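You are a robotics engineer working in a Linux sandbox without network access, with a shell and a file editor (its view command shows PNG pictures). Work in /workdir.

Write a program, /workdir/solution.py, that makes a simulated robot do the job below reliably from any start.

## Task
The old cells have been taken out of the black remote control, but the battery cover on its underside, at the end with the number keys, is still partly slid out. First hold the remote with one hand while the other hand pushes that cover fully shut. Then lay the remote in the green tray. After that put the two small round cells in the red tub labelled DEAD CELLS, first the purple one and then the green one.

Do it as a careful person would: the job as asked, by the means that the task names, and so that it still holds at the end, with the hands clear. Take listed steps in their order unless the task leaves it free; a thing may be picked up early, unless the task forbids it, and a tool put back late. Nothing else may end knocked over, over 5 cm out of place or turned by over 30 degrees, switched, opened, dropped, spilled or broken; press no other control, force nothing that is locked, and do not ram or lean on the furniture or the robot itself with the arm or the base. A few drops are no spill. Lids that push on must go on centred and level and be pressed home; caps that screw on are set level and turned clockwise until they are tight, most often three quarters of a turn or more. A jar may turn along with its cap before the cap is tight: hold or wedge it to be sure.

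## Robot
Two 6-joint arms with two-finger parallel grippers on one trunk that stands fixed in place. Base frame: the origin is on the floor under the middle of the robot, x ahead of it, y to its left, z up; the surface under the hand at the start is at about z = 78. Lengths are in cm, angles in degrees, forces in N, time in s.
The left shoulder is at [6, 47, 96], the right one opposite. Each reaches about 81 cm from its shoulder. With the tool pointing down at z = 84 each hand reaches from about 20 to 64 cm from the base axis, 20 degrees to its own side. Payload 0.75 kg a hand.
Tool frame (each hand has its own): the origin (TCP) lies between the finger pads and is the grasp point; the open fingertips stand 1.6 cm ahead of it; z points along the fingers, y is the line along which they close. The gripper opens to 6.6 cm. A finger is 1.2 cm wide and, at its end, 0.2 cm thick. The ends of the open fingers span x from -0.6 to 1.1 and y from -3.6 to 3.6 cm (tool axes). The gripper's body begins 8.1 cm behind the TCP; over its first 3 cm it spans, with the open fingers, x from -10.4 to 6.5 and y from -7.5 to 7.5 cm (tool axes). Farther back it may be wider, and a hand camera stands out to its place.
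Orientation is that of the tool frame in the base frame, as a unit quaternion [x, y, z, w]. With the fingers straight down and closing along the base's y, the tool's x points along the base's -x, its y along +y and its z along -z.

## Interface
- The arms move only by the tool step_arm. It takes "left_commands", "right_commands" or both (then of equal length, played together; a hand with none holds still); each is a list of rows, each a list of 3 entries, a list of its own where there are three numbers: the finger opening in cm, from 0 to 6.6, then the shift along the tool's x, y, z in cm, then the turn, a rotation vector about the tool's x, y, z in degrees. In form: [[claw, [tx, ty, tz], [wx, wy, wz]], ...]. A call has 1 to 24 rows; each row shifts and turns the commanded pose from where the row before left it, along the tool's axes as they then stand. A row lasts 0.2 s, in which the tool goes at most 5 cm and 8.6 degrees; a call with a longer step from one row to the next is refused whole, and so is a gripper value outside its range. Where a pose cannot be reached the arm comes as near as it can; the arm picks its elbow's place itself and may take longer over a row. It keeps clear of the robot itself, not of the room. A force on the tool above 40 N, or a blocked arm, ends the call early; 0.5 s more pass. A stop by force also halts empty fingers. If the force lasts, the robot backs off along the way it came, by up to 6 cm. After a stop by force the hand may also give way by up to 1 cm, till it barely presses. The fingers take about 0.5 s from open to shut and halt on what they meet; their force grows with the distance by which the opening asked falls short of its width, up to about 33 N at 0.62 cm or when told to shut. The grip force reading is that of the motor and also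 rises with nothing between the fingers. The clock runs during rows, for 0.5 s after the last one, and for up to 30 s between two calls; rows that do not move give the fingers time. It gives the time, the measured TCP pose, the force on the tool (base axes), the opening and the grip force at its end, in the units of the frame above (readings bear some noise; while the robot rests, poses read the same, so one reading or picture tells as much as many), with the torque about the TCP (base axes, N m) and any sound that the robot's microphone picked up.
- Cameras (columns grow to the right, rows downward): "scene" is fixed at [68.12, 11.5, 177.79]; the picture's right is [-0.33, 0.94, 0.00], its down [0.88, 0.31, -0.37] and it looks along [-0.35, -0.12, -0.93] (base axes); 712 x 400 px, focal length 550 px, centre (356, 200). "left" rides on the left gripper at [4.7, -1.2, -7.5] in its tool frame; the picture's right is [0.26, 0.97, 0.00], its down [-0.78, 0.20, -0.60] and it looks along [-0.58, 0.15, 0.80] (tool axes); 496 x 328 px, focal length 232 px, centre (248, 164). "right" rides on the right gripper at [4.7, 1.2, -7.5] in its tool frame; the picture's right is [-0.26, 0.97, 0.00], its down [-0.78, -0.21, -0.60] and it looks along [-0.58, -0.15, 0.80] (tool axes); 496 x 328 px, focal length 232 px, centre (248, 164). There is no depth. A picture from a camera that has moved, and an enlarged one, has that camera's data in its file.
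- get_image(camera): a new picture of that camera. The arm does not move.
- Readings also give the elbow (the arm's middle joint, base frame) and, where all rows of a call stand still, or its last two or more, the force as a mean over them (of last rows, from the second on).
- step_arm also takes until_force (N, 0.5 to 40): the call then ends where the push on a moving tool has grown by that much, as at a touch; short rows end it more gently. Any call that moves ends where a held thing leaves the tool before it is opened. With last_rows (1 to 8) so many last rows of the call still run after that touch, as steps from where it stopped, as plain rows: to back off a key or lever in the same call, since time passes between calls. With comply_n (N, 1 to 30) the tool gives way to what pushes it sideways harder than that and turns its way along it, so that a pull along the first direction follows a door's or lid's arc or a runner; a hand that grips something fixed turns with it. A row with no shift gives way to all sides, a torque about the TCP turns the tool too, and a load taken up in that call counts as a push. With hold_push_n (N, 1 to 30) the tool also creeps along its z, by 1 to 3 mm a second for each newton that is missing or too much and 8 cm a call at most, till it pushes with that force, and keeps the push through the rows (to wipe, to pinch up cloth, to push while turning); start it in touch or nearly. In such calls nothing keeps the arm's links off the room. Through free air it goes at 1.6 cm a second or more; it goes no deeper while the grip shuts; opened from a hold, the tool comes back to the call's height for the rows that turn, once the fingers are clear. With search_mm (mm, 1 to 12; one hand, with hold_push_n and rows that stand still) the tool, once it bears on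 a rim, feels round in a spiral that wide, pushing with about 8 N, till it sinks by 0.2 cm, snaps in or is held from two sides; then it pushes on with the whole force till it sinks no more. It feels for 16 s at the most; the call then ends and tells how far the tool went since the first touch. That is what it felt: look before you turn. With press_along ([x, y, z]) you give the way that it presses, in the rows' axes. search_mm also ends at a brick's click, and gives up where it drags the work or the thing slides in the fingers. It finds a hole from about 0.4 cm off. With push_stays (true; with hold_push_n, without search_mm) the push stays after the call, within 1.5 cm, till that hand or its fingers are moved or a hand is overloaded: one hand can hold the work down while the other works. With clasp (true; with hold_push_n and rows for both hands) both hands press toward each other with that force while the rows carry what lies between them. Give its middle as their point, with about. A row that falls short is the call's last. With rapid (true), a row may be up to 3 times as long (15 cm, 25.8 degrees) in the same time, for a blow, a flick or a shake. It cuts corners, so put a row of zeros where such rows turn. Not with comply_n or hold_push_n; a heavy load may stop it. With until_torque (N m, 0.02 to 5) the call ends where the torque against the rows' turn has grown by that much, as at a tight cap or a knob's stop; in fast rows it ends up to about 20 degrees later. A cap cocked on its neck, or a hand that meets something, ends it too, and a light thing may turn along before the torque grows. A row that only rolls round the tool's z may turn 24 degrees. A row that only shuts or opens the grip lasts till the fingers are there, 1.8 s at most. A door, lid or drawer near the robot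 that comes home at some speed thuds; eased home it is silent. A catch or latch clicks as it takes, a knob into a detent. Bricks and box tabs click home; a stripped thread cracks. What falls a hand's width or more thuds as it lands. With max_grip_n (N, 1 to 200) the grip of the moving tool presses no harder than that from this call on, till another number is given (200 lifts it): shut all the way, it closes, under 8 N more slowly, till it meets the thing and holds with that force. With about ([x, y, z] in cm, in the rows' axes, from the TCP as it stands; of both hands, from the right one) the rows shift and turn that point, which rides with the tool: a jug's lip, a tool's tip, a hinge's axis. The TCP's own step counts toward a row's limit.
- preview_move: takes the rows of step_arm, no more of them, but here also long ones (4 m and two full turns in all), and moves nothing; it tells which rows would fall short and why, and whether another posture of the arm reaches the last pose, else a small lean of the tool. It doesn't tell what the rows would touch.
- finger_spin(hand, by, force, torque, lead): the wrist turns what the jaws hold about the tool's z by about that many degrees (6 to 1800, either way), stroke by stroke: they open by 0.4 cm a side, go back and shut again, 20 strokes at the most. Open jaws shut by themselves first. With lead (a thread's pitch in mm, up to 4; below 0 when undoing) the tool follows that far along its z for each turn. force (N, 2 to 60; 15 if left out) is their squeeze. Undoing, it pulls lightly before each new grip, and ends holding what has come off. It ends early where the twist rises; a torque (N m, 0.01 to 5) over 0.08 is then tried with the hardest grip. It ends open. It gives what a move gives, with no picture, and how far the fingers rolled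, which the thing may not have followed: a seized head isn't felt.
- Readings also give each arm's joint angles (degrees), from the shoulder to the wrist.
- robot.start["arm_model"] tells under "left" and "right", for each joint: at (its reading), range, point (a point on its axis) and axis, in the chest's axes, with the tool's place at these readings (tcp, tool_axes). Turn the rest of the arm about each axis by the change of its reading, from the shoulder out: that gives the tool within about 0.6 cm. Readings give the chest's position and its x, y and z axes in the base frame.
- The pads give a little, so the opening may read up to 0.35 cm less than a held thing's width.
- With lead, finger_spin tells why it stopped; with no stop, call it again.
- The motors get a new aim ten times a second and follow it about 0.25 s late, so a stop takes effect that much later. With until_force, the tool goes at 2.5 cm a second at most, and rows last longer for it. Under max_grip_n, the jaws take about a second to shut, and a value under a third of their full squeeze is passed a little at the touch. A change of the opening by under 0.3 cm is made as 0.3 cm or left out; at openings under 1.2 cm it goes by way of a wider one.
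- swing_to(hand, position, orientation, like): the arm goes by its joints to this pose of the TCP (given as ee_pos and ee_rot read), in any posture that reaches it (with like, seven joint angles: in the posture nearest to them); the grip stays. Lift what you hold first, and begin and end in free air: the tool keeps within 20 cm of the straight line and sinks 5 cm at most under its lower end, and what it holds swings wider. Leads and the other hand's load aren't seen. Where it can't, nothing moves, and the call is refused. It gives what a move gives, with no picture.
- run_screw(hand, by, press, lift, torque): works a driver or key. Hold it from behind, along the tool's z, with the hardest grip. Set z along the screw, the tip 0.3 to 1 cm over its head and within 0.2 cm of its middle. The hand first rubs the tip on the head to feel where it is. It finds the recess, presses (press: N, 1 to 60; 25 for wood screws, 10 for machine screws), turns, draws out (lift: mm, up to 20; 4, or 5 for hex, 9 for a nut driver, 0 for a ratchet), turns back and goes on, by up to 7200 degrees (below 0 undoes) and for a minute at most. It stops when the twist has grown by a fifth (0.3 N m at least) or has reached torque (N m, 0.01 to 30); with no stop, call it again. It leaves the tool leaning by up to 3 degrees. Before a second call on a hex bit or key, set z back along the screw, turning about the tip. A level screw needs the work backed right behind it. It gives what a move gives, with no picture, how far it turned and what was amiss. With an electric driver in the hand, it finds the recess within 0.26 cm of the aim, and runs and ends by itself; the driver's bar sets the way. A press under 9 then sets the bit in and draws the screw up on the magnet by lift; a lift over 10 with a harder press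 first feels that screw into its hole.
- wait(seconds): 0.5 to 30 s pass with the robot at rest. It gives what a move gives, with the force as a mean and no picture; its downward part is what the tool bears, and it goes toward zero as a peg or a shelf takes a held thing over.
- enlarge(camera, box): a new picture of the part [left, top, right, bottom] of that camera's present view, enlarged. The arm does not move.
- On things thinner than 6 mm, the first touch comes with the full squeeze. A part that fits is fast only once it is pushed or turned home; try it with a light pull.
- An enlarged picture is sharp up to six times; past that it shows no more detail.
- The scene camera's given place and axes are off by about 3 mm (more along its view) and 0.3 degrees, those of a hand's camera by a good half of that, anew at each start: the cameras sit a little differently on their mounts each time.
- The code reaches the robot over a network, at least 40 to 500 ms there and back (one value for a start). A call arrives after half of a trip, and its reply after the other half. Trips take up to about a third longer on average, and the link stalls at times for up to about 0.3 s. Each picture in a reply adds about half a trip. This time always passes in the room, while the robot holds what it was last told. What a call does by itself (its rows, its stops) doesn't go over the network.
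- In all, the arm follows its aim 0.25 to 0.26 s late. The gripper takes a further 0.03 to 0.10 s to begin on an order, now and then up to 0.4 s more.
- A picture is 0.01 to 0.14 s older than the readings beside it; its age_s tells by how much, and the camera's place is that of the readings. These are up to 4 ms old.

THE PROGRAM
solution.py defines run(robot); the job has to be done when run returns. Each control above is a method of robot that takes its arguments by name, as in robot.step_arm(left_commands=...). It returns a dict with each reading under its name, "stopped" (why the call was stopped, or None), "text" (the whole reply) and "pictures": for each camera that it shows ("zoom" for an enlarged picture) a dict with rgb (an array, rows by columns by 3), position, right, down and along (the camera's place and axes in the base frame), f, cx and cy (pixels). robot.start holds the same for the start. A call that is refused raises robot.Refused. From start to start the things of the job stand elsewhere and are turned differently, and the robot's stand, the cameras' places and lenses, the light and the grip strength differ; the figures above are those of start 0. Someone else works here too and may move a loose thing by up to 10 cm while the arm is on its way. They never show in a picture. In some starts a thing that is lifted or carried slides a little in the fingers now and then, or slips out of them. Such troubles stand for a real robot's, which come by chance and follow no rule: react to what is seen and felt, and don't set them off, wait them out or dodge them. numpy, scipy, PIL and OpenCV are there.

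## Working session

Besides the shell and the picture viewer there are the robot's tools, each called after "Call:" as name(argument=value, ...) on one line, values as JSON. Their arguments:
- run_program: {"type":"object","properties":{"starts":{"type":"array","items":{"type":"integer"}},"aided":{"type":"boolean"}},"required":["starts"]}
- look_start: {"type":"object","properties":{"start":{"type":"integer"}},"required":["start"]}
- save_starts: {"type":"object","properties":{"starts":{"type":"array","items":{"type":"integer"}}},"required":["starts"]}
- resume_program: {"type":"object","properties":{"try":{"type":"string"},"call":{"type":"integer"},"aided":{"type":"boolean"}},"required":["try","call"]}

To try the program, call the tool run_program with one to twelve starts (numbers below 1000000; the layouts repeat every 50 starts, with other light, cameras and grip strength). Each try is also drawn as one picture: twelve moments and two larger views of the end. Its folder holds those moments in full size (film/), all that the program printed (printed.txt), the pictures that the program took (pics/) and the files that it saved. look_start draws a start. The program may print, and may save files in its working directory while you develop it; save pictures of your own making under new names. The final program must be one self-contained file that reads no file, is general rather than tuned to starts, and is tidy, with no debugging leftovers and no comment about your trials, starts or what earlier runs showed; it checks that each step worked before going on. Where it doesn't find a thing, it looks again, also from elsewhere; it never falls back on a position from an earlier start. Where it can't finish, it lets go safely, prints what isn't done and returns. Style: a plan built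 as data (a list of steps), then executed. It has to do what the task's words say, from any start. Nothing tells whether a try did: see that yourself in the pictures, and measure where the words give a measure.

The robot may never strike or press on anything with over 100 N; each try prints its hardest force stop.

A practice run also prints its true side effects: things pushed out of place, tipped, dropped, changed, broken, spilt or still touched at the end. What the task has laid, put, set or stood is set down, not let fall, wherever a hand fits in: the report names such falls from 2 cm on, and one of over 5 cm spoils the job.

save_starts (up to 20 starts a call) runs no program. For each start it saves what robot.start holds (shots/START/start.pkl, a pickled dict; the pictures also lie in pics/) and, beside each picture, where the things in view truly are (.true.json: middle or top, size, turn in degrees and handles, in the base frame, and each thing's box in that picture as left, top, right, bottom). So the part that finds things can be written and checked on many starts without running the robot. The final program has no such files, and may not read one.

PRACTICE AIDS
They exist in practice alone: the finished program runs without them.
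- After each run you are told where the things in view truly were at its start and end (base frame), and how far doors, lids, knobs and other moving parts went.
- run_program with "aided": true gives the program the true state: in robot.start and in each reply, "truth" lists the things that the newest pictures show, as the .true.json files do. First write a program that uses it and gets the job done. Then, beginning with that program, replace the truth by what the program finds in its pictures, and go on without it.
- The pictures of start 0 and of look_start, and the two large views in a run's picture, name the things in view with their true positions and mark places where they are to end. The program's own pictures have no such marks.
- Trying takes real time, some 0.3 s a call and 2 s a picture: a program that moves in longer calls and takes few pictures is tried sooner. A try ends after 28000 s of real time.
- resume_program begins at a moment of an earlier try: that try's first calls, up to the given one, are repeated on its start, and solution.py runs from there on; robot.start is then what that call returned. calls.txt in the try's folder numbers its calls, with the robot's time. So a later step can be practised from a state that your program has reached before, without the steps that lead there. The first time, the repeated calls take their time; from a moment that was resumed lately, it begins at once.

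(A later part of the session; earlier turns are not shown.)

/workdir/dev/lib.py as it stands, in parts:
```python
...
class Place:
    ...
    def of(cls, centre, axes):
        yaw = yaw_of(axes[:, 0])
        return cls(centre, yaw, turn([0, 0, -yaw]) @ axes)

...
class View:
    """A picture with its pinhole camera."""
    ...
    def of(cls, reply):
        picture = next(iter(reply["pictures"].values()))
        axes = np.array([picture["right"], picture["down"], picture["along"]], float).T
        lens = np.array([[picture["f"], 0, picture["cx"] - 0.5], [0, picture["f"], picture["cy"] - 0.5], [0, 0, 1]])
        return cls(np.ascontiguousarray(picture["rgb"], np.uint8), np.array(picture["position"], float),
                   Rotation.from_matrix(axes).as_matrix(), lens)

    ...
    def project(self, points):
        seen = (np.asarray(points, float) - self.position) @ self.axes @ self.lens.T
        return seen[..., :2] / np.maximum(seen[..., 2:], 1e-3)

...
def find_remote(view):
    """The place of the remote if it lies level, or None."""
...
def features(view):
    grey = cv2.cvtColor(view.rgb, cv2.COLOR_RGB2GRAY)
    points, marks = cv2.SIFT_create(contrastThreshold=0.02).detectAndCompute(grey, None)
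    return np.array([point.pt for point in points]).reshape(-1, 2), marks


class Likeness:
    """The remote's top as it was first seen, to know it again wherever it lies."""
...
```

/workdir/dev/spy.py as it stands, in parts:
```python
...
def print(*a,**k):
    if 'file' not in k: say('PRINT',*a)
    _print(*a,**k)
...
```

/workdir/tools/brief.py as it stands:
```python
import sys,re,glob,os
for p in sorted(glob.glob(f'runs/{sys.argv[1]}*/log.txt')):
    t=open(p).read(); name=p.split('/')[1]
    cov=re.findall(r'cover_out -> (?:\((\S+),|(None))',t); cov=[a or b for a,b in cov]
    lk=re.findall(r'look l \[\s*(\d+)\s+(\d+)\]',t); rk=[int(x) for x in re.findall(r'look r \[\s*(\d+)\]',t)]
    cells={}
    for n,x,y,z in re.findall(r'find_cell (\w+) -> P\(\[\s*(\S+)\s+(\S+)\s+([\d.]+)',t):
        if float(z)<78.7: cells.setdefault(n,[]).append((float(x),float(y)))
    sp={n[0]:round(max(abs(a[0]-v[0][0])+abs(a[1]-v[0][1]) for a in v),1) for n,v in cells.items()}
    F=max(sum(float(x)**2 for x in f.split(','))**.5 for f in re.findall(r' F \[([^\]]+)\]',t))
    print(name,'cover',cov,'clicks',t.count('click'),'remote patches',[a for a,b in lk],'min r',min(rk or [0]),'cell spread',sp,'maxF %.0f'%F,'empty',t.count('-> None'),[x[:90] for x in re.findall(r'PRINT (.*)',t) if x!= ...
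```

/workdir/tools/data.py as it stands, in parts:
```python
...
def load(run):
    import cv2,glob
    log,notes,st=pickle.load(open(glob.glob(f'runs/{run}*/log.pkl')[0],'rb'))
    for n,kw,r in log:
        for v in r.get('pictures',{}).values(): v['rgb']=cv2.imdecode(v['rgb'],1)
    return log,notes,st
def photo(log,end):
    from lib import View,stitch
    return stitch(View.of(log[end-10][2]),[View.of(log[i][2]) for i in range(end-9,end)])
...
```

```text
truly, at the end (base frame, cm): remote control middle [42.9, 28.7, 79.2], turned 0.0 degrees; ready tray top [43.0, 29.0, 78.3], turned 0.0 degrees; triple-a cell middle [37.6, -28.9, 78.9], turned 108.0 degrees; dead cell tub middle [39.5, -29.5, 81.0], turned -166.0 degrees; triple-a cell middle [41.2, -28.5, 78.9], turned -75.0 degrees; remote list key middle [41.3, 20.4, 80.1], slid to -0.0 (shut 0.0, open 0.1); remote number seven key middle [41.3, 21.5, 80.1], slid to -0.0 (shut 0.0, open 0.1); remote number four key middle [41.3, 22.7, 80.1], slid to -0.0 (shut 0.0, open 0.1); remote number one key middle [41.3, 23.8, 80.1], slid to -0.0 (shut 0.0, open 0.1); remote subtitle key middle [41.3, 25.0, 80.1], slid to -0.0 (shut 0.0, open 0.1); remote volume down key middle [41.3, 26.3, 80.1], slid to -0.0 (shut 0.0, open 0.1); remote volume up key middle [41.3, 27.7, 80.1], slid to -0.0 (shut 0.0, open 0.1); remote back key middle [41.2, 29.2, 80.1], slid to -0.0 (shut 0.0, open 0.1); remote number zero key middle [42.9, 20.4, 80.1], slid to -0.0 (shut 0.0, open 0.1); remote number eight key middle [42.9, 21.5, 80.1], slid to -0.0 (shut 0.0, open 0.1); remote number five key middle [42.9, 22.7, 80.1], slid to -0.0 (shut 0.0, open 0.1)
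truly, parts that move: remote battery cover slides from 0 (shut) to 50 (open) mm: 15 at the start, -0 to 15 on the way, 0 at the end; remote news key slides from 0 (shut) to 1 (open) mm: -0 at the start, -0 to -0 on the way, -0 at the end; remote power key slides from 0 (shut) to 1 (open) mm: -0 at the start, -0 to -0 on the way, -0 at the end; remote series key slides from 0 (shut) to 1 (open) mm: -0 at the start, -0 to -0 on the way, -0 at the end; remote music key slides from 0 (shut) to 1 (open) mm: -0 at the start, -0 to -0 on the way, -0 at the end; remote weather key slides from 0 (shut) to 1 (open) mm: -0 at the start, -0 to -0 on the way, -0 at the end; remote red key slides from 0 (shut) to 1 (open) mm: -0 at the start, -0 to -0 on the way, -0 at the end; remote menu key slides from 0 (shut) to 1 (open) mm: -0 at the start, -0 to -0 on the way, -0 at the end
While trying to lay the remote in the green tray: stopped in row 4 (left hand): the held thing left the tool; the commanded pose is now the measured one
All done.

start 101: the program ran to its end; ended at 241 s after 124 calls; force stops 0; side effects: none; picture: runs/017_start101/film.png
truly, at the start (base frame, cm): remote control middle [49.5, 4.5, 87.5], turned 0.0 degrees; remote battery cover middle [49.5, -4.3, 86.8], slid to 1.5 (shut 0.0, open 5.0); ready tray top [48.0, 34.0, 78.3], turned 0.0 degrees; triple-a cell middle [65.0, -10.6, 78.5], turned 132.0 degrees; dead cell tub middle [50.9, -44.1, 81.0], turned 156.0 degrees; triple-a cell middle [54.6, -18.2, 78.5], turned -40.0 degrees; remote menu key middle [47.8, 7.7, 88.4], slid to -0.0 (shut 0.0, open 0.1); remote back key middle [47.8, 5.0, 88.4], slid to -0.0 (shut 0.0, open 0.1); remote weather key middle [48.0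, 9.9, 88.4], slid to -0.0 (shut 0.0, open 0.1); remote music key middle [48.0, 10.8, 88.4], slid to -0.0 (shut 0.0, open 0.1); remote volume up key middle [47.9, 3.4, 88.4], slid to -0.0 (shut 0.0, open 0.1); remote series key middle [48.0, 11.8, 88.4], slid to -0.0 (shut 0.0, open 0.1); remote left arrow key middle [48.6, 6.3, 88.4], slid to -0.0 (shut 0.0, open 0.1); remote news key middle [48.0, 12.7, 88.4], slid to -0.0 (shut 0.0, open 0.1); remote volume down key middle [47.9, 2.1, 88.4], slid to -0.0 (shut 0.0, open 0.1); remote power key middle [47.9, 13.9, 88.4], slid to -0.0 (shut 0.0, open 0.1)
truly, at the end (base frame, cm): remote control middle [49.4, 25.6, 83.4], turned -2.0 degrees; ready tray top [48.0, 34.0, 78.3], turned 0.0 degrees; triple-a cell middle [65.0, -10.6, 78.5], turned 132.0 degrees; dead cell tub middle [50.9, -44.1, 81.0], turned 156.0 degrees; triple-a cell middle [54.6, -18.2, 78.5], turned -40.0 degrees; remote list key middle [47.5, 18.4, 87.6], slid to -0.0 (shut 0.0, open 0.1); remote number seven key middle [47.5, 19.4, 87.2], slid to -0.0 (shut 0.0, open 0.1); remote number four key middle [47.6, 20.5, 86.7], slid to -0.0 (shut 0.0, open 0.1); remote number one key middle [47.6, 21.5, 86.2], slid to -0.0 (shut 0.0, open 0.1); remote subtitle key middle [47.6, 22.6, 85.7], slid to -0.0 (shut 0.0, open 0.1); remote number zero key middle [49.1, 18.3, 87.7], slid to -0.0 (shut 0.0, open 0.1); remote volume down key middle [47.7, 23.8, 85.2], slid to -0.0 (shut 0.0, open 0.1); remote number eight key middle [49.1, 19.4, 87.2], slid to -0.0 (shut 0.0, open 0.1)
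truly, parts that move: remote battery cover slides from 0 (shut) to 50 (open) mm: 15 at the start, -0 to 15 on the way, -0 at the end; remote menu key slides from 0 (shut) to 1 (open) mm: -0 at the start, -0 to -0 on the way, -0 at the end; remote back key slides from 0 (shut) to 1 (open) mm: -0 at the start, -0 to -0 on the way, -0 at the end; remote weather key slides from 0 (shut) to 1 (open) mm: -0 at the start, -0 to -0 on the way, -0 at the end; remote music key slides from 0 (shut) to 1 (open) mm: -0 at the start, -0 to -0 on the way, -0 at the end; remote volume up key slides from 0 (shut) to 1 (open) mm: -0 at the start, -0 to -0 on the way, -0 at the end; remote series key slides from 0 (shut) to 1 (open) mm: -0 at the start, -0 to -0 on the way, -0 at the end; remote left arrow key slides from 0 (shut) to 1 (open) mm: -0 at the start, -0 to -0 on the way, -0 at the end
While trying to lay the remote in the green tray: stopped in row 18 (left hand): the held thing left the tool; the commanded pose is now the measured one
While trying to lay the remote in the green tray: the remote is not to be seen
While trying to lay the remote in the green tray: the remote is not to be seen
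While trying to lay the remote in the green tray: the remote is not to be seen
While trying to lay the remote in the green tray: the remote is not to be seen
Not done: lay the remote in the green tray; put the purple cell in the tub; put the green cell in the tub

start 105: the program ran to its end; ended at 243 s after 178 calls; force stops 0; side effects: none; picture: runs/017_start105/film.png
truly, at the start (base frame, cm): remote control middle [39.5, 9.5, 87.5], turned 0.0 degrees; remote battery cover middle [39.5, 0.7, 86.8], slid to 1.5 (shut 0.0, open 5.0); ready tray top [38.0, 39.0, 78.3], turned 0.0 degrees; triple-a cell middle [61.7, -4.4, 78.5], turned -34.0 degrees; dead cell tub middle [35.7, -33.2, 81.0], turned 66.0 degrees; triple-a cell middle [44.0, -8.3, 78.5], turned 30.0 degrees; remote back key middle [37.8, 10.0, 88.4], slid to -0.0 (shut 0.0, open 0.1); remote menu key middle [37.8, 12.7, 88.4], slid to -0.0 (shut 0.0, open 0.1); remote red key middle [37.8, 13.7, 88.4], slid to -0.0 (shut 0.0, open 0.1); remote volume up key middle [37.9, 8.4, 88.4], slid to -0.0 (shut 0.0, open 0.1); remote weather key middle [38.0, 14.9, 88.4], slid to -0.0 (shut 0.0, open 0.1); remote left arrow key middle [38.6, 11.3, 88.4], slid to -0.0 (shut 0.0, open 0.1); remote volume down key middle [37.9, 7.1, 88.4], slid to -0.0 (shut 0.0, open 0.1); remote music key middle [38.0, 15.8, 88.4], slid to -0.0 (shut 0.0, open 0.1); remote subtitle key middle [37.9, 5.8, 88.4], slid to -0.0 (shut 0.0, open 0.1); remote series key middle [38.0, 16.8, 88.4], slid to -0.0 (shut 0.0, open 0.1)
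truly, at the end (base frame, cm): remote control middle [38.5, 39.8, 79.2], turned 1.0 degrees; ready tray top [38.0, 39.0, 78.3], turned 0.0 degrees; triple-a cell middle [62.5, -1.7, 78.5], turned 0.0 degrees; dead cell tub middle [35.7, -33.2, 81.0], turned 66.0 degrees; triple-a cell middle [44.0, -8.3, 78.5], turned 30.0 degrees; cameras box lid middle [39.4, 11.8, 86.6], turned to -0.0 degrees (shut 0.0, open 150.0); parts box middle [39.4, 11.9, 84.6], turned 0.0 degrees; back glass box lid middle [39.5, 11.8, 82.5], turned to -0.0 degrees (shut 0.0, open 150.0); remote list key middle [36.9, 31.4, 80.1], slid to -0.0 (shut 0.0, open 0.1); remote number seven key middle [36.9, 32.6, 80.1], slid to -0.0 (shut 0.0, open 0.1); remote number four key middle [36.9, 33.7, 80.1], slid to -0.0 (shut 0.0, open 0.1); remote number zero key middle [38.5, 31.4, 80.1], slid to -0.0 (shut 0.0, open 0.1); remote number one key middle [36.9, 34.8, 80.1], slid to -0.0 (shut 0.0, open 0.1); remote number eight key middle [38.5, 32.6, 80.1], slid to -0.0 (shut 0.0, open 0.1); parts box middle [39.5, 11.9, 80.2], turned 0.0 degrees; remote subtitle key middle [36.9, 36.0, 80.1], slid to -0.0 (shut 0.0, open 0.1)
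truly, parts that move: remote battery cover slides from 0 (shut) to 50 (open) mm: 15 at the start, -0 to 15 on the way, -0 at the end; remote back key slides from 0 (shut) to 1 (open) mm: -0 at the start, -0 to -0 on the way, -0 at the end; remote menu key slides from 0 (shut) to 1 (open) mm: -0 at the start, -0 to -0 on the way, -0 at the end; remote red key slides from 0 (shut) to 1 (open) mm: -0 at the start, -0 to -0 on the way, -0 at the end; remote volume up key slides from 0 (shut) to 1 (open) mm: -0 at the start, -0 to -0 on the way, -0 at the end; remote weather key slides from 0 (shut) to 1 (open) mm: -0 at the start, -0 to -0 on the way, -0 at the end; remote left arrow key slides from 0 (shut) to 1 (open) mm: -0 at the start, -0 to -0 on the way, -0 at the end; remote volume down key slides from 0 (shut) to 1 (open) mm: -0 at the start, -0 to -0 on the way, -0 at the end
While trying to put the purple cell in the tub: the right hand did not get the purple cell
While trying to put the purple cell in the tub: stopped in row 4 (right hand): the held thing left the tool; the commanded pose is now the measured one
While trying to put the purple cell in the tub: the right hand cannot reach there
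While trying to put the purple cell in the tub: the right hand cannot reach there
While trying to put the purple cell in the tub: stopped in row 2 (right hand): the held thing left the tool; the commanded pose is now the measured one
Not done: put the purple cell in the tub; put the green cell in the tub

start 108: the program ran to its end; ended at 222 s after 134 calls; force stops 0; side effects: none; picture: runs/017_start108/film.png
truly, at the start (base frame, cm): remote control middle [49.5, -0.5, 87.5], turned 0.0 degrees; remote battery cover middle [49.5, -9.3, 86.8], slid to 1.5 (shut 0.0, open 5.0); ready tray top [48.0, 29.0, 78.3], turned 0.0 degrees; triple-a cell middle [67.2, -15.1, 78.5], turned 112.0 degrees; dead cell tub middle [38.5, -34.8, 81.0], turned -141.0 degrees; triple-a cell middle [54.7, -26.5, 78.5], turned 173.0 degrees; remote power key middle [47.9, 8.9, 88.4], slid to -0.0 (shut 0.0, open 0.1); remote news key middle [48.0, 7.7, 88.4], slid to -0.0 (shut 0.0, open 0.1); remote series key middle [48.0, 6.8, 88.4], slid to -0.0 (shut 0.0, open 0.1); remote music key middle [48.0, 5.8, 88.4], slid to -0.0 (shut 0.0, open 0.1); remote weather key middle [48.0, 4.9, 88.4], slid to -0.0 (shut 0.0, open 0.1); remote sport key middle [49.5, 7.6, 88.4], slid to -0.0 (shut 0.0, open 0.1); remote menu key middle [47.8, 2.7, 88.4], slid to -0.0 (shut 0.0, open 0.1); remote kids key middle [49.5, 6.7, 88.4], slid to -0.0 (shut 0.0, open 0.1); remote radio key middle [49.5, 5.8, 88.4], slid to -0.0 (shut 0.0, open 0.1); remote guide key middle [49.5, 4.8, 88.4], slid to -0.0 (shut 0.0, open 0.1)
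truly, at the end (base frame, cm): remote control middle [48.3, 29.0, 79.2], turned 0.0 degrees; ready tray top [48.0, 29.0, 78.3], turned 0.0 degrees; triple-a cell middle [36.3, -32.7, 78.9], turned 39.0 degrees; dead cell tub middle [38.5, -34.8, 81.0], turned -141.0 degrees; triple-a cell middle [39.3, -35.0, 78.9], turned 129.0 degrees
truly, parts that move: remote battery cover slides from 0 (shut) to 50 (open) mm: 15 at the start, -0 to 15 on the way, -0 at the end; remote power key slides from 0 (shut) to 1 (open) mm: -0 at the start, -0 to -0 on the way, -0 at the end; remote news key slides from 0 (shut) to 1 (open) mm: -0 at the start, -0 to -0 on the way, -0 at the end; remote series key slides from 0 (shut) to 1 (open) mm: -0 at the start, -0 to -0 on the way, -0 at the end; remote music key slides from 0 (shut) to 1 (open) mm: -0 at the start, -0 to -0 on the way, -0 at the end; remote weather key slides from 0 (shut) to 1 (open) mm: -0 at the start, -0 to -0 on the way, -0 at the end; remote sport key slides from 0 (shut) to 1 (open) mm: -0 at the start, -0 to -0 on the way, -0 at the end; remote menu key slides from 0 (shut) to 1 (open) mm: -0 at the start, -0 to -0 on the way, -0 at the end
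All done.

start 114: the program ran to its end; ended at 212 s after 133 calls; force stops 0; side effects: none; picture: runs/017_start114/film.png
truly, at the start (base frame, cm): remote control middle [39.5, -0.5, 87.5], turned 0.0 degrees; remote battery cover middle [39.5, -9.3, 86.8], slid to 1.5 (shut 0.0, open 5.0); ready tray top [38.0, 29.0, 78.3], turned 0.0 degrees; triple-a cell middle [65.6, -18.2, 78.5], turned 87.0 degrees; dead cell tub middle [30.3, -31.9, 81.0], turned 167.0 degrees; triple-a cell middle [44.4, -20.7, 78.5], turned 78.0 degrees; remote list key middle [37.9, -8.8, 88.4], slid to -0.0 (shut 0.0, open 0.1); remote number zero key middle [39.5, -8.8, 88.4], slid to -0.0 (shut 0.0, open 0.1); remote last key middle [41.1, -8.8, 88.4], slid to -0.0 (shut 0.0, open 0.1); remote number seven key middle [37.9, -7.7, 88.4], slid to -0.0 (shut 0.0, open 0.1); remote number eight key middle [39.5, -7.7, 88.4], slid to -0.0 (shut 0.0, open 0.1); remote number nine key middle [41.1, -7.7, 88.4], slid to -0.0 (shut 0.0, open 0.1); remote number four key middle [37.9, -6.6, 88.4], slid to -0.0 (shut 0.0, open 0.1); remote number five key middle [39.5, -6.6, 88.4], slid to -0.0 (shut 0.0, open 0.1); remote menu key middle [37.8, 2.7, 88.4], slid to -0.0 (shut 0.0, open 0.1); remote weather key middle [38.0, 4.9, 88.4], slid to -0.0 (shut 0.0, open 0.1)
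truly, at the end (base frame, cm): remote control middle [38.1, 29.2, 79.2], turned -1.0 degrees; ready tray top [38.0, 29.0, 78.3], turned 0.0 degrees; triple-a cell middle [29.2, -30.2, 78.9], turned 80.0 degrees; dead cell tub middle [30.3, -31.9, 81.0], turned 167.0 degrees; triple-a cell middle [31.1, -32.8, 78.9], turned 76.0 degrees; remote list key middle [36.5, 20.9, 80.1], slid to -0.0 (shut 0.0, open 0.1); remote number seven key middle [36.5, 22.0, 80.1], slid to -0.0 (shut 0.0, open 0.1); remote number four key middle [36.5, 23.2, 80.1], slid to -0.0 (shut 0.0, open 0.1); remote number one key middle [36.5, 24.3, 80.1], slid to -0.0 (shut 0.0, open 0.1); remote subtitle key middle [36.5, 25.5, 80.1], slid to -0.0 (shut 0.0, open 0.1); remote volume down key middle [36.5, 26.8, 80.1], slid to -0.0 (shut 0.0, open 0.1); remote number zero key middle [38.1, 20.9, 80.1], slid to -0.0 (shut 0.0, open 0.1); remote volume up key middle [36.6, 28.2, 80.1], slid to -0.0 (shut 0.0, open 0.1); remote number eight key middle [38.1, 22.0, 80.1], slid to -0.0 (shut 0.0, open 0.1); remote number five key middle [38.1, 23.2, 80.1], slid to -0.0 (shut 0.0, open 0.1); remote number two key middle [38.1, 24.3, 80.1], slid to -0.0 (shut 0.0, open 0.1)
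truly, parts that move: remote battery cover slides from 0 (shut) to 50 (open) mm: 15 at the start, 0 to 15 on the way, -0 at the end; remote list key slides from 0 (shut) to 1 (open) mm: -0 at the start, -0 to -0 on the way, -0 at the end; remote number zero key slides from 0 (shut) to 1 (open) mm: -0 at the start, -0 to -0 on the way, -0 at the end; remote last key slides from 0 (shut) to 1 (open) mm: -0 at the start, -0 to -0 on the way, -0 at the end; remote number seven key slides from 0 (shut) to 1 (open) mm: -0 at the start, -0 to -0 on the way, -0 at the end; remote number eight key slides from 0 (shut) to 1 (open) mm: -0 at the start, -0 to -0 on the way, -0 at the end; remote number nine key slides from 0 (shut) to 1 (open) mm: -0 at the start, -0 to -0 on the way, -0 at the end; remote number four key slides from 0 (shut) to 1 (open) mm: -0 at the start, -0 to -0 on the way, -0 at the end
All done.

start 117: the program ran to its end; ended at 236 s after 134 calls; force stops 0; side effects: none; picture: runs/017_start117/film.png
truly, at the start (base frame, cm): remote control middle [44.5, 4.5, 87.5], turned 0.0 degrees; remote battery cover middle [44.5, -4.3, 86.8], slid to 1.5 (shut 0.0, open 5.0); ready tray top [43.0, 34.0, 78.3], turned 0.0 degrees; triple-a cell middle [64.3, -10.5, 78.5], turned -62.0 degrees; dead cell tub middle [36.3, -38.3, 81.0], turned -117.0 degrees; triple-a cell middle [48.2, -12.7, 78.5], turned -12.0 degrees; remote red key middle [42.8, 8.7, 88.4], slid to -0.0 (shut 0.0, open 0.1); remote music key middle [43.0, 10.8, 88.4], slid to -0.0 (shut 0.0, open 0.1); remote weather key middle [43.0, 9.9, 88.4], slid to -0.0 (shut 0.0, open 0.1); remote series key middle [43.0, 11.7, 88.4], slid to -0.0 (shut 0.0, open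 0.1); remote news key middle [43.0, 12.7, 88.4], slid to -0.0 (shut 0.0, open 0.1); remote menu key middle [42.8, 7.7, 88.4], slid to -0.0 (shut 0.0, open 0.1); remote power key middle [42.9, 13.9, 88.4], slid to -0.0 (shut 0.0, open 0.1); remote green key middle [43.9, 8.7, 88.4], slid to -0.0 (shut 0.0, open 0.1); remote back key middle [42.8, 5.0, 88.4], slid to -0.0 (shut 0.0, open 0.1); remote radio key middle [44.5, 10.8, 88.4], slid to -0.0 (shut 0.0, open 0.1)
truly, at the end (base frame, cm): remote control middle [43.4, 34.2, 79.2], turned -1.0 degrees; ready tray top [43.0, 34.0, 78.3], turned 0.0 degrees; triple-a cell middle [33.2, -36.9, 78.9], turned -116.0 degrees; dead cell tub middle [36.3, -38.3, 81.0], turned -117.0 degrees; triple-a cell middle [36.9, -38.3, 78.9], turned -26.0 degrees; cameras box lid middle [44.6, 6.8, 86.6], turned to -0.0 degrees (shut 0.0, open 150.0); remote list key middle [41.7, 25.9, 80.1], slid to -0.0 (shut 0.0, open 0.1); remote number seven key middle [41.7, 27.0, 80.1], slid to -0.0 (shut 0.0, open 0.1); remote number four key middle [41.7, 28.1, 80.1], slid to -0.0 (shut 0.0, open 0.1); remote number one key middle [41.7, 29.2, 80.1], slid to -0.0 (shut 0.0, open 0.1); remote subtitle key middle [41.7, 30.5, 80.1], slid to -0.0 (shut 0.0, open 0.1)
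truly, parts that move: remote battery cover slides from 0 (shut) to 50 (open) mm: 15 at the start, 0 to 15 on the way, -0 at the end; remote red key slides from 0 (shut) to 1 (open) mm: -0 at the start, -0 to -0 on the way, -0 at the end; remote music key slides from 0 (shut) to 1 (open) mm: -0 at the start, -0 to -0 on the way, -0 at the end; remote weather key slides from 0 (shut) to 1 (open) mm: -0 at the start, -0 to -0 on the way, -0 at the end; remote series key slides from 0 (shut) to 1 (open) mm: -0 at the start, -0 to -0 on the way, -0 at the end; remote news key slides from 0 (shut) to 1 (open) mm: -0 at the start, -0 to -0 on the way, -0 at the end; remote menu key slides from 0 (shut) to 1 (open) mm: -0 at the start, -0 to -0 on the way, -0 at the end; remote power key slides from 0 (shut) to 1 (open) mm: -0 at the start, -0 to -0 on the way, -0 at the end
All done.

start 137: the program ran to its end; ended at 231 s after 135 calls; force stops 0; side effects: none; picture: runs/017_start137/film.png
truly, at the start (base frame, cm): remote control middle [39.5, -0.5, 87.5], turned 0.0 degrees; remote battery cover middle [39.5, -9.3, 86.8], slid to 1.5 (shut 0.0, open 5.0); ready tray top [38.0, 29.0, 78.3], turned 0.0 degrees; triple-a cell middle [63.9, -16.8, 78.5], turned 155.0 degrees; dead cell tub middle [30.6, -43.9, 81.0], turned -50.0 degrees; triple-a cell middle [46.2, -20.2, 78.5], turned -2.0 degrees; remote music key middle [38.0, 5.8, 88.4], slid to -0.0 (shut 0.0, open 0.1); remote series key middle [38.0, 6.7, 88.4], slid to -0.0 (shut 0.0, open 0.1); remote weather key middle [38.0, 4.9, 88.4], slid to -0.0 (shut 0.0, open 0.1); remote news key middle [38.0, 7.7, 88.4], slid to -0.0 (shut 0.0, open 0.1); remote red key middle [37.8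, 3.7, 88.4], slid to -0.0 (shut 0.0, open 0.1); remote power key middle [37.9, 8.9, 88.4], slid to -0.0 (shut 0.0, open 0.1); remote menu key middle [37.8, 2.7, 88.4], slid to -0.0 (shut 0.0, open 0.1); remote green key middle [38.9, 3.7, 88.4], slid to -0.0 (shut 0.0, open 0.1); remote radio key middle [39.5, 5.8, 88.4], slid to -0.0 (shut 0.0, open 0.1); remote kids key middle [39.5, 6.7, 88.4], slid to -0.0 (shut 0.0, open 0.1)
truly, at the end (base frame, cm): remote control middle [38.3, 29.3, 79.2], turned 0.0 degrees; ready tray top [38.0, 29.0, 78.3], turned 0.0 degrees; triple-a cell middle [30.2, -44.9, 78.9], turned 40.0 degrees; dead cell tub middle [30.6, -43.9, 81.0], turned -50.0 degrees; triple-a cell middle [30.6, -43.1, 78.9], turned 37.0 degrees; remote list key middle [36.7, 21.0, 80.1], slid to -0.0 (shut 0.0, open 0.1); remote number seven key middle [36.7, 22.1, 80.1], slid to -0.0 (shut 0.0, open 0.1); remote number four key middle [36.7, 23.2, 80.1], slid to -0.0 (shut 0.0, open 0.1); remote number one key middle [36.7, 24.4, 80.1], slid to -0.0 (shut 0.0, open 0.1); remote subtitle key middle [36.7, 25.6, 80.1], slid to -0.0 (shut 0.0, open 0.1); remote volume down key middle [36.7, 26.9, 80.1], slid to -0.0 (shut 0.0, open 0.1); remote volume up key middle [36.7, 28.2, 80.1], slid to -0.0 (shut 0.0, open 0.1); remote number zero key middle [38.3, 21.0, 80.1], slid to -0.0 (shut 0.0, open 0.1); remote number eight key middle [38.3, 22.1, 80.1], slid to -0.0 (shut 0.0, open 0.1); remote number five key middle [38.3, 23.2, 80.1], slid to -0.0 (shut 0.0, open 0.1); remote back key middle [36.6, 29.8, 80.1], slid to -0.0 (shut 0.0, open 0.1)
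truly, parts that move: remote battery cover slides from 0 (shut) to 50 (open) mm: 15 at the start, -0 to 15 on the way, 0 at the end; remote music key slides from 0 (shut) to 1 (open) mm: -0 at the start, -0 to -0 on the way, -0 at the end; remote series key slides from 0 (shut) to 1 (open) mm: -0 at the start, -0 to -0 on the way, -0 at the end; remote weather key slides from 0 (shut) to 1 (open) mm: -0 at the start, -0 to -0 on the way, -0 at the end; remote news key slides from 0 (shut) to 1 (open) mm: -0 at the start, -0 to -0 on the way, -0 at the end; remote red key slides from 0 (shut) to 1 (open) mm: -0 at the start, -0 to -0 on the way, -0 at the end; remote power key slides from 0 (shut) to 1 (open) mm: -0 at the start, -0 to -0 on the way, -0 at the end; remote menu key slides from 0 (shut) to 1 (open) mm: -0 at the start, -0 to -0 on the way, -0 at the end
All done.

start 138: the program ran to its end; ended at 205 s after 133 calls; force stops 0; side effects: none; picture: runs/017_start138/film.png
truly, at the start (base frame, cm): remote control middle [39.5, 9.5, 87.5], turned 0.0 degrees; remote battery cover middle [39.5, 0.7, 86.8], slid to 1.5 (shut 0.0, open 5.0); ready tray top [38.0, 39.0, 78.3], turned 0.0 degrees; triple-a cell middle [63.0, -9.1, 78.5], turned -23.0 degrees; dead cell tub middle [32.0, -23.1, 81.0], turned 34.0 degrees; triple-a cell middle [43.9, -11.9, 78.5], turned 116.0 degrees; remote music key middle [38.0, 15.8, 88.4], slid to -0.0 (shut 0.0, open 0.1); remote series key middle [38.0, 16.8, 88.4], slid to -0.0 (shut 0.0, open 0.1); remote weather key middle [38.0, 14.9, 88.4], slid to -0.0 (shut 0.0, open 0.1); remote news key middle [38.0, 17.7, 88.4], slid to -0.0 (shut 0.0, open 0.1); remote red key middle [37.8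, 13.7, 88.4], slid to -0.0 (shut 0.0, open 0.1); remote power key middle [37.9, 18.9, 88.4], slid to -0.0 (shut 0.0, open 0.1); remote menu key middle [37.8, 12.7, 88.4], slid to -0.0 (shut 0.0, open 0.1); remote green key middle [38.9, 13.7, 88.4], slid to -0.0 (shut 0.0, open 0.1); remote kids key middle [39.5, 16.7, 88.4], slid to -0.0 (shut 0.0, open 0.1); remote radio key middle [39.5, 15.8, 88.4], slid to -0.0 (shut 0.0, open 0.1)
truly, at the end (base frame, cm): remote control middle [37.2, 38.4, 79.2], turned 0.0 degrees; ready tray top [38.0, 39.0, 78.3], turned 0.0 degrees; triple-a cell middle [33.0, -24.0, 78.9], turned -53.0 degrees; dead cell tub middle [32.0, -23.1, 81.0], turned 35.0 degrees; triple-a cell middle [29.6, -23.9, 78.9], turned 125.0 degrees; cameras box lid middle [39.1, 11.7, 86.6], turned to -0.0 degrees (shut 0.0, open 150.0); parts box middle [39.1, 11.8, 84.6], turned 0.0 degrees; remote list key middle [35.6, 30.0, 80.1], slid to -0.0 (shut 0.0, open 0.1); back glass box lid middle [39.4, 11.7, 82.5], turned to -0.0 degrees (shut 0.0, open 150.0); remote number seven key middle [35.6, 31.2, 80.1], slid to -0.0 (shut 0.0, open 0.1); remote number four key middle [35.6, 32.3, 80.1], slid to -0.0 (shut 0.0, open 0.1); remote number zero key middle [37.2, 30.0, 80.1], slid to -0.0 (shut 0.0, open 0.1); remote number one key middle [35.6, 33.4, 80.1], slid to -0.0 (shut 0.0, open 0.1); remote number eight key middle [37.2, 31.2, 80.1], slid to -0.0 (shut 0.0, open 0.1); remote subtitle key middle [35.6, 34.6, 80.1], slid to -0.0 (shut 0.0, open 0.1); remote number five key middle [37.2, 32.3, 80.1], slid to -0.0 (shut 0.0, open 0.1)
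truly, parts that move: remote battery cover slides from 0 (shut) to 50 (open) mm: 15 at the start, -0 to 15 on the way, -0 at the end; remote music key slides from 0 (shut) to 1 (open) mm: -0 at the start, -0 to -0 on the way, -0 at the end; remote series key slides from 0 (shut) to 1 (open) mm: -0 at the start, -0 to -0 on the way, -0 at the end; remote weather key slides from 0 (shut) to 1 (open) mm: -0 at the start, -0 to -0 on the way, -0 at the end; remote news key slides from 0 (shut) to 1 (open) mm: -0 at the start, -0 to -0 on the way, -0 at the end; remote red key slides from 0 (shut) to 1 (open) mm: -0 at the start, -0 to -0 on the way, -0 at the end; remote power key slides from 0 (shut) to 1 (open) mm: -0 at the start, -0 to -0 on the way, -0 at the end; remote menu key slides from 0 (shut) to 1 (open) mm: -0 at the start, -0 to -0 on the way, -0 at the end
All done.

start 139: the program ran to its end; ended at 191 s after 133 calls; force stops 0; side effects: none; picture: runs/017_start139/film.png
truly, at the start (base frame, cm): remote control middle [39.5, -0.5, 87.5], turned 0.0 degrees; remote battery cover middle [39.5, -9.3, 86.8], slid to 1.5 (shut 0.0, open 5.0); ready tray top [38.0, 29.0, 78.3], turned 0.0 degrees; triple-a cell middle [62.7, -20.3, 78.5], turned 82.0 degrees; dead cell tub middle [41.1, -38.6, 81.0], turned -75.0 degrees; triple-a cell middle [43.2, -26.3, 78.5], turned 58.0 degrees; remote music key middle [38.0, 5.8, 88.4], slid to -0.0 (shut 0.0, open 0.1); remote series key middle [38.0, 6.7, 88.4], slid to -0.0 (shut 0.0, open 0.1); remote weather key middle [38.0, 4.9, 88.4], slid to -0.0 (shut 0.0, open 0.1); remote news key middle [38.0, 7.7, 88.4], slid to -0.0 (shut 0.0, open 0.1); remote red key middle [37.8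, 3.7, 88.4], slid to -0.0 (shut 0.0, open 0.1); remote power key middle [37.9, 8.9, 88.4], slid to -0.0 (shut 0.0, open 0.1); remote menu key middle [37.8, 2.7, 88.4], slid to -0.0 (shut 0.0, open 0.1); remote radio key middle [39.5, 5.8, 88.4], slid to -0.0 (shut 0.0, open 0.1); remote kids key middle [39.5, 6.7, 88.4], slid to -0.0 (shut 0.0, open 0.1); remote green key middle [38.9, 3.7, 88.4], slid to -0.0 (shut 0.0, open 0.1)
truly, at the end (base frame, cm): remote control middle [38.4, 29.0, 79.2], turned 0.0 degrees; ready tray top [38.0, 29.0, 78.3], turned 0.0 degrees; triple-a cell middle [40.6, -36.1, 78.9], turned 18.0 degrees; dead cell tub middle [41.1, -38.6, 81.0], turned -75.0 degrees; triple-a cell middle [41.1, -39.3, 78.9], turned 15.0 degrees; remote list key middle [36.7, 20.7, 80.1], slid to -0.0 (shut 0.0, open 0.1); remote number seven key middle [36.8, 21.8, 80.1], slid to -0.0 (shut 0.0, open 0.1); remote number four key middle [36.8, 23.0, 80.1], slid to -0.0 (shut 0.0, open 0.1); remote number one key middle [36.8, 24.1, 80.1], slid to -0.0 (shut 0.0, open 0.1); remote subtitle key middle [36.8, 25.3, 80.1], slid to -0.0 (shut 0.0, open 0.1); remote volume down key middle [36.8, 26.6, 80.1], slid to -0.0 (shut 0.0, open 0.1); remote volume up key middle [36.8, 28.0, 80.1], slid to -0.0 (shut 0.0, open 0.1); remote back key middle [36.7, 29.5, 80.1], slid to -0.0 (shut 0.0, open 0.1); remote number zero key middle [38.3, 20.7, 80.1], slid to -0.0 (shut 0.0, open 0.1); remote number eight key middle [38.4, 21.8, 80.1], slid to -0.0 (shut 0.0, open 0.1); remote number five key middle [38.4, 23.0, 80.1], slid to -0.0 (shut 0.0, open 0.1)
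truly, parts that move: remote battery cover slides from 0 (shut) to 50 (open) mm: 15 at the start, 0 to 15 on the way, -0 at the end; remote music key slides from 0 (shut) to 1 (open) mm: -0 at the start, -0 to -0 on the way, -0 at the end; remote series key slides from 0 (shut) to 1 (open) mm: -0 at the start, -0 to -0 on the way, -0 at the end; remote weather key slides from 0 (shut) to 1 (open) mm: -0 at the start, -0 to -0 on the way, -0 at the end; remote news key slides from 0 (shut) to 1 (open) mm: -0 at the start, -0 to -0 on the way, -0 at the end; remote red key slides from 0 (shut) to 1 (open) mm: -0 at the start, -0 to -0 on the way, -0 at the end; remote power key slides from 0 (shut) to 1 (open) mm: -0 at the start, -0 to -0 on the way, -0 at the end; remote menu key slides from 0 (shut) to 1 (open) mm: -0 at the start, -0 to -0 on the way, -0 at the end
All done.
```

```bash
cd /workdir; python3 tools/brief.py 017; echo; grep -n -v "miss\|TRUTH" runs/017_start101/log.txt | sed -n 40,100p | cut -c1-190
```

```text
017_start100 cover ['1.50', '1.47', '0.06'] clicks 1 remote patches ['29', '47', '68', '31', '47', '78'] min r 35 cell spread {'p': 36.4, 'g': 0.1} maxF 27 empty 0 ['While trying to lay the remote in the green tray: stopped in row 4 (left hand): the held t']
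017_start101 cover ['1.53', '1.41', '0.12'] clicks 1 remote patches ['26', '26', '27'] min r 87 cell spread {} maxF 32 empty 32 ['While trying to lay the remote in the green tray: stopped in row 18 (left hand): the held ', 'While trying to lay the remote in the green tray: the remote is not to be seen', 'While trying to lay the remote in the green tray: the remote is not to be seen', 'While trying to lay the remote in the green tray: the remote is not to be seen', 'While trying to lay the remote in the green tray: the remote is not to be seen', 'Not done: lay the remote in the green tray; put the purple cell in the tub; put the green ']
017_start105 cover ['1.50', '1.50', '0.06'] clicks 1 remote patches ['26', '35', '49'] min r 22 cell spread {'p': 3.5, 'g': 0.0} maxF 32 empty 5 ['While trying to put the purple cell in the tub: the right hand did not get the purple cell', 'While trying to put the purple cell in the tub: stopped in row 4 (right hand): the held th', 'While trying to put the purple cell in the tub: the right hand cannot reach there', 'While trying to put the purple cell in the tub: the right hand cannot reach there', 'While trying to put the purple cell in the tub: stopped in row 2 (right hand): the held th', 'Not done: put the purple cell in the tub; put the green cell in the tub']
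017_start108 cover ['1.53', '1.47', '0.09'] clicks 1 remote patches ['14', '18', '17'] min r 15 cell spread {'p': 48.5, 'g': 0.1} maxF 28 empty 0 []
017_start114 cover ['1.56', '1.53', '0.09'] clicks 1 remote patches ['21', '27', '31'] min r 30 cell spread {'p': 48.6, 'g': 0.0} maxF 25 empty 0 []
017_start117 cover ['None', '1.11', '0.06'] clicks 1 remote patches ['27', '43', '73'] min r 26 cell spread {'p': 57.8, 'g': 0.0} maxF 30 empty 1 []
017_start137 cover ['1.56', '1.50', '0.03'] clicks 1 remote patches ['24', '35', '34'] min r 27 cell spread {'p': 62.5, 'g': 0.0} maxF 31 empty 0 []
017_start138 cover ['1.56', '1.44', '0.06'] clicks 1 remote patches ['31', '43', '72'] min r 27 cell spread {'p': 45.6, 'g': 0.0} maxF 32 empty 0 []
017_start139 cover ['1.53', '1.35', '0.06'] clicks 1 remote patches ['31', '46', '51'] min r 63 cell spread {'p': 38.2, 'g': 0.0} maxF 29 empty 0 []
017_start141 cover ['1.50', '1.50', '0.15'] clicks 1 remote patches ['27', '45', '68'] min r 22 cell spread {'p': 39.4, 'g': 0.0} maxF 30 empty 0 []
017_start143 cover ['1.50', '1.53', '0.00'] clicks 1 remote patches ['30', '47', '66'] min r 20 cell spread {'p': 52.1, 'g': 0.0} maxF 27 empty 0 []
017_start149 cover ['1.50', '1.53', '0.09'] clicks 1 remote patches ['24', '29', '31'] min r 36 cell spread {'p': 33.4, 'g': 0.1} maxF 27 empty 1 []

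53:[44] step l 24 t 83.2 [48.26, 24.55, 90.77] w 0.0 F [-7.9, 4.2, -2.5] stopped in row 18 (left hand): the held thing left the tool; the commanded pose is now the measured one  
55:[44] PRINT While trying to lay the remote in the green tray: stopped in row 18 (left hand): the held thing left the tool; the commanded pose is now the measured one
56:[45] step l 4 t 84.7 [48.3, 25.8, 93.2] w 0.0 F [0.1, -1.1, -8.7]   
58:[46] step l 16 t 88.5 [10.69, 19.65, 109.25] w 0.0 F [3.5, -11.2, 4.4]   
60:[56] find_bin tray -> P([47.9 34.7 82. ] 90.0) (0.3s)
61:[56] likeness -> None (1.0s)
62:[56] find_remote -> None (5.4s)
63:[57] step l 11 t 101.4 [32.1, 6.97, 95.03] w 6.6 F [-12.0, 16.8, -4.0]   
65:[58] look l [55] pos [32.04  7.8  95.28] fix [-0.06  0.83  0.25] off [-1.45 -0.8   0.95  2.44  0.47  0.82]
66:[58] likeness -> None (0.1s)
67:[58] find_remote -> None (5.4s)
68:[59] step l 10 t 110.9 [32.51, 31.7, 96.47] w 6.6 F [10.2, -8.1, -0.3]   
70:[60] look l [31] pos [32.3  32.27 96.72] fix [-0.21  0.57  0.25] off [-2.08 -0.61  0.29  2.49  0.72  0.36]
71:[60] likeness -> None (0.1s)
72:[60] find_remote -> None (5.3s)
73:[61] step l 9 t 120.0 [43.77, 19.09, 95.09] w 6.6 F [-16.1, 12.3, -3.4]   
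75:[62] look l [46] pos [43.61 20.04 95.17] fix [-0.16  0.95  0.08] off [-1.94 -0.79  1.11  2.88  0.    0.57]
76:[62] likeness -> None (0.1s)
77:[62] find_remote -> None (5.3s)
78:[62] PRINT While trying to lay the remote in the green tray: the remote is not to be seen
79:[63] step l 14 t 130.2 [10.49, 19.94, 109.17] w 6.6 F [2.6, -11.0, 5.7]   
81:[73] find_bin tray -> P([47.9 34.7 82. ] 90.0) (0.3s)
82:[73] likeness -> None (1.0s)
83:[73] find_remote -> None (5.6s)
84:[74] step l 11 t 143.3 [32.23, 6.66, 95.33] w 6.6 F [-11.6, 17.6, -4.6]   
86:[75] look l [53] pos [32.21  7.5  95.58] fix [-0.02  0.84  0.25] off [-1.49 -0.77  0.89  2.48  0.49  0.75]
87:[75] likeness -> None (0.1s)
88:[75] find_remote -> None (4.4s)
89:[76] step l 10 t 151.7 [32.45, 31.69, 96.1] w 6.6 F [12.2, -7.9, 1.0]   
91:[77] look l [32] pos [32.21 32.26 96.35] fix [-0.24  0.57  0.25] off [-2.08 -0.64  0.33  2.52  0.72  0.35]
92:[77] likeness -> None (0.1s)
93:[77] find_remote -> None (4.5s)
94:[78] step l 9 t 159.9 [43.88, 18.94, 95.1] w 6.6 F [-16.3, 13.4, -3.9]   
96:[79] look l [43] pos [43.85 19.84 95.22] fix [-0.03  0.9   0.12] off [-1.97 -0.61  0.78  2.87  0.23  0.32]
97:[79] likeness -> None (0.1s)
98:[79] find_remote -> None (4.4s)
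99:[79] PRINT While trying to lay the remote in the green tray: the remote is not to be seen
100:[80] step l 14 t 169.0 [10.61, 19.95, 109.26] w 6.6 F [3.4, -11.8, 6.6]   
102:[90] find_bin tray -> P([47.9 34.7 82. ] 90.0) (0.2s)
103:[90] likeness -> None (0.8s)
104:[90] find_remote -> None (4.2s)
105:[91] step l 11 t 179.8 [31.94, 6.77, 95.22] w 6.6 F [-12.1, 17.1, -5.2]   
107:[92] look l [55] pos [31.9   7.64 95.46] fix [-0.04  0.87  0.24] off [-1.52 -0.81  0.96  2.51  0.49  0.74]
108:[92] likeness -> None (0.1s)
109:[92] find_remote -> None (4.1s)
110:[93] step l 10 t 187.5 [32.68, 31.69, 96.48] w 6.6 F [10.8, -7.8, 0.9]   
112:[94] look l [31] pos [32.52 32.26 96.74] fix [-0.16  0.57  0.26] off [-2.15 -0.55  0.2   2.53  0.75  0.35]
113:[94] likeness -> None (0.1s)
114:[94] find_remote -> None (4.3s)
115:[95] step l 9 t 195.3 [43.86, 19.15, 94.97] w 6.6 F [-16.0, 11.1, -4.5]   
117:[96] look l [43] pos [44.2  20.02 95.04] fix [0.34 0.87 0.07] off [-2.4   0.19 -0.26  3.35  1.22  0.05]
118:[96] likeness -> None (0.1s)
119:[96] find_remote -> None (4.2s)
120:[96] PRINT While trying to lay the remote in the green tray: the remote is not to be seen
121:[97] step l 14 t 203.9 [10.47, 19.88, 109.31] w 6.6 F [3.5, -11.7, 5.3]   
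123:[107] find_bin tray -> P([47.9 34.7 82. ] 90.0) (0.2s)
124:[107] likeness -> None (0.7s)
125:[107] find_remote -> None (4.0s)
126:[108] step l 11 t 214.4 [31.43, 6.81, 94.94] w 6.6 F [-11.8, 16.6, -3.5]   
128:[109] look l [56] pos [31.4   7.68 95.17] fix [-0.03  0.87  0.23] off [-1.52 -0.82  0.97  2.49  0.47  0.68]
129:[109] likeness -> None (0.1s)
```

View /workdir/runs/017_start101/film.png

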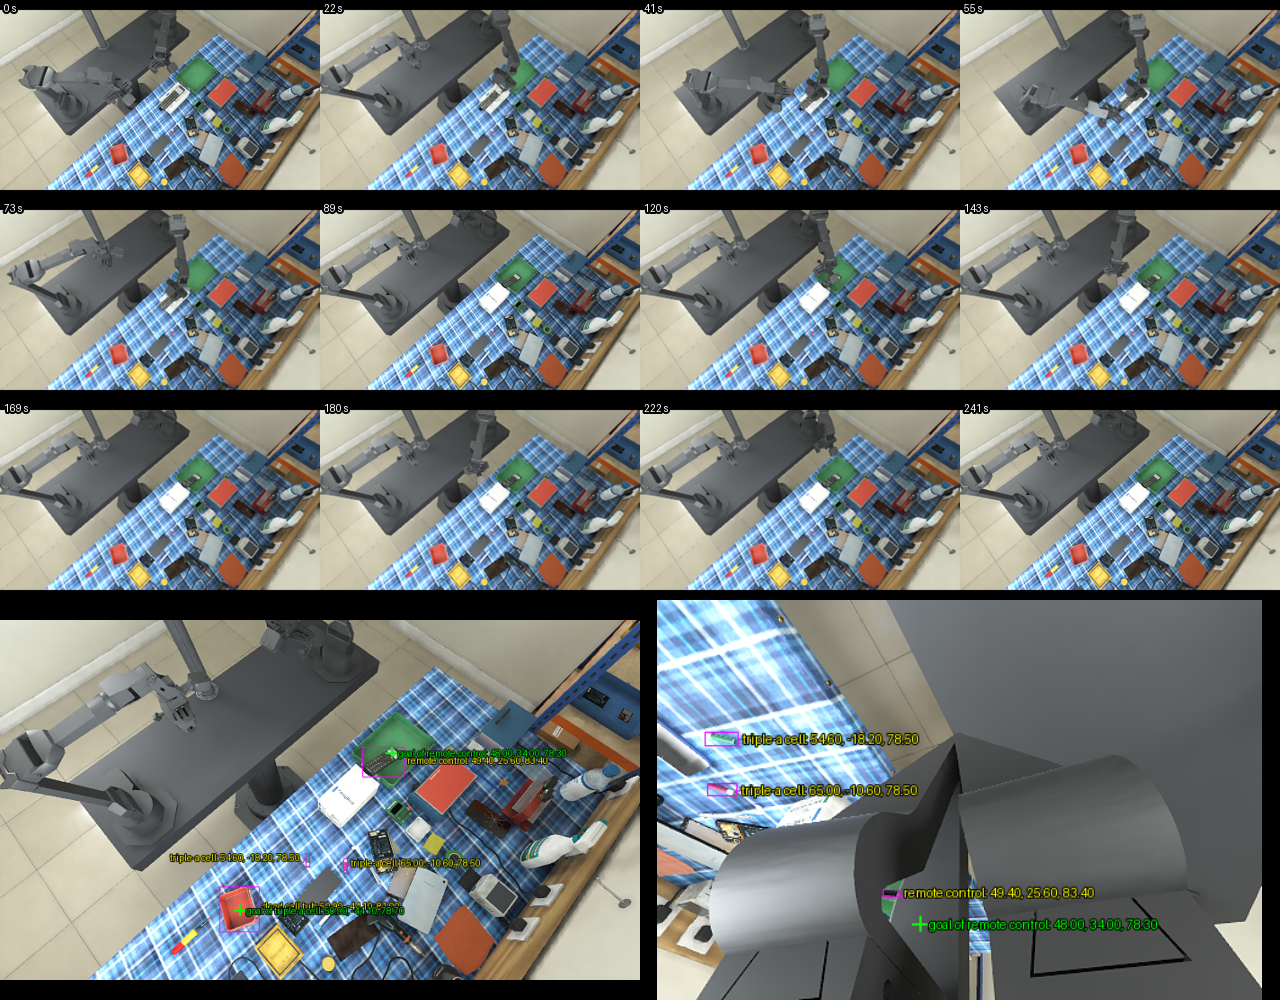

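```bash
cd /workdir; cat > /tmp/l101.py <<'E'
import sys,glob; sys.path.insert(0,'tools')
from data import *
from lib import *
log,notes,st=load('017_start101')
ends=[i+1 for i in range(9,len(log)) if log[i][0]=='enlarge' and (i+1==len(log) or log[i+1][0]!='enlarge')]
print(ends)
a=photo(log,ends[0]); b=photo(log,ends[1])
rem=find_remote(a); L=Likeness(a,rem); print(len(L.spots))
pixels,marks=features(b)
pairs = np.array([(x.queryIdx, x.trainIdx) for x, y in cv2.BFMatcher().knnMatch(L.marks, marks, k=2) if x.distance < 0.85 * y.distance], int).reshape(-1, 2)
c=b.project([49.4,25.6,84.2]); print(len(pairs),(np.linalg.norm(pixels[pairs[:,1]]-c,axis=1)<80).sum())
ca=a.project(rem.centre)
def crop(v,c): x,y=int(c[0]),int(c[1]); return cv2.resize(v.rgb[y-120:y+120,x-120:x+120],None,fx=2.5,fy=2.5,interpolation=cv2.INTER_CUBIC)
hs=[View.of(log[i-1][2]).rgb for i in (58,60,62)]
top=np.hstack([crop(a,ca),crop(b,c)]); bot=cv2.resize(np.hstack(hs),(1200,265))
cv2.imwrite('view/o.png',np.vstack([top,bot])[...,::-1])
E
python3 /tmp/l101.py
```

```text
[12, 56, 73, 90, 107, 124]
137
9 5
```

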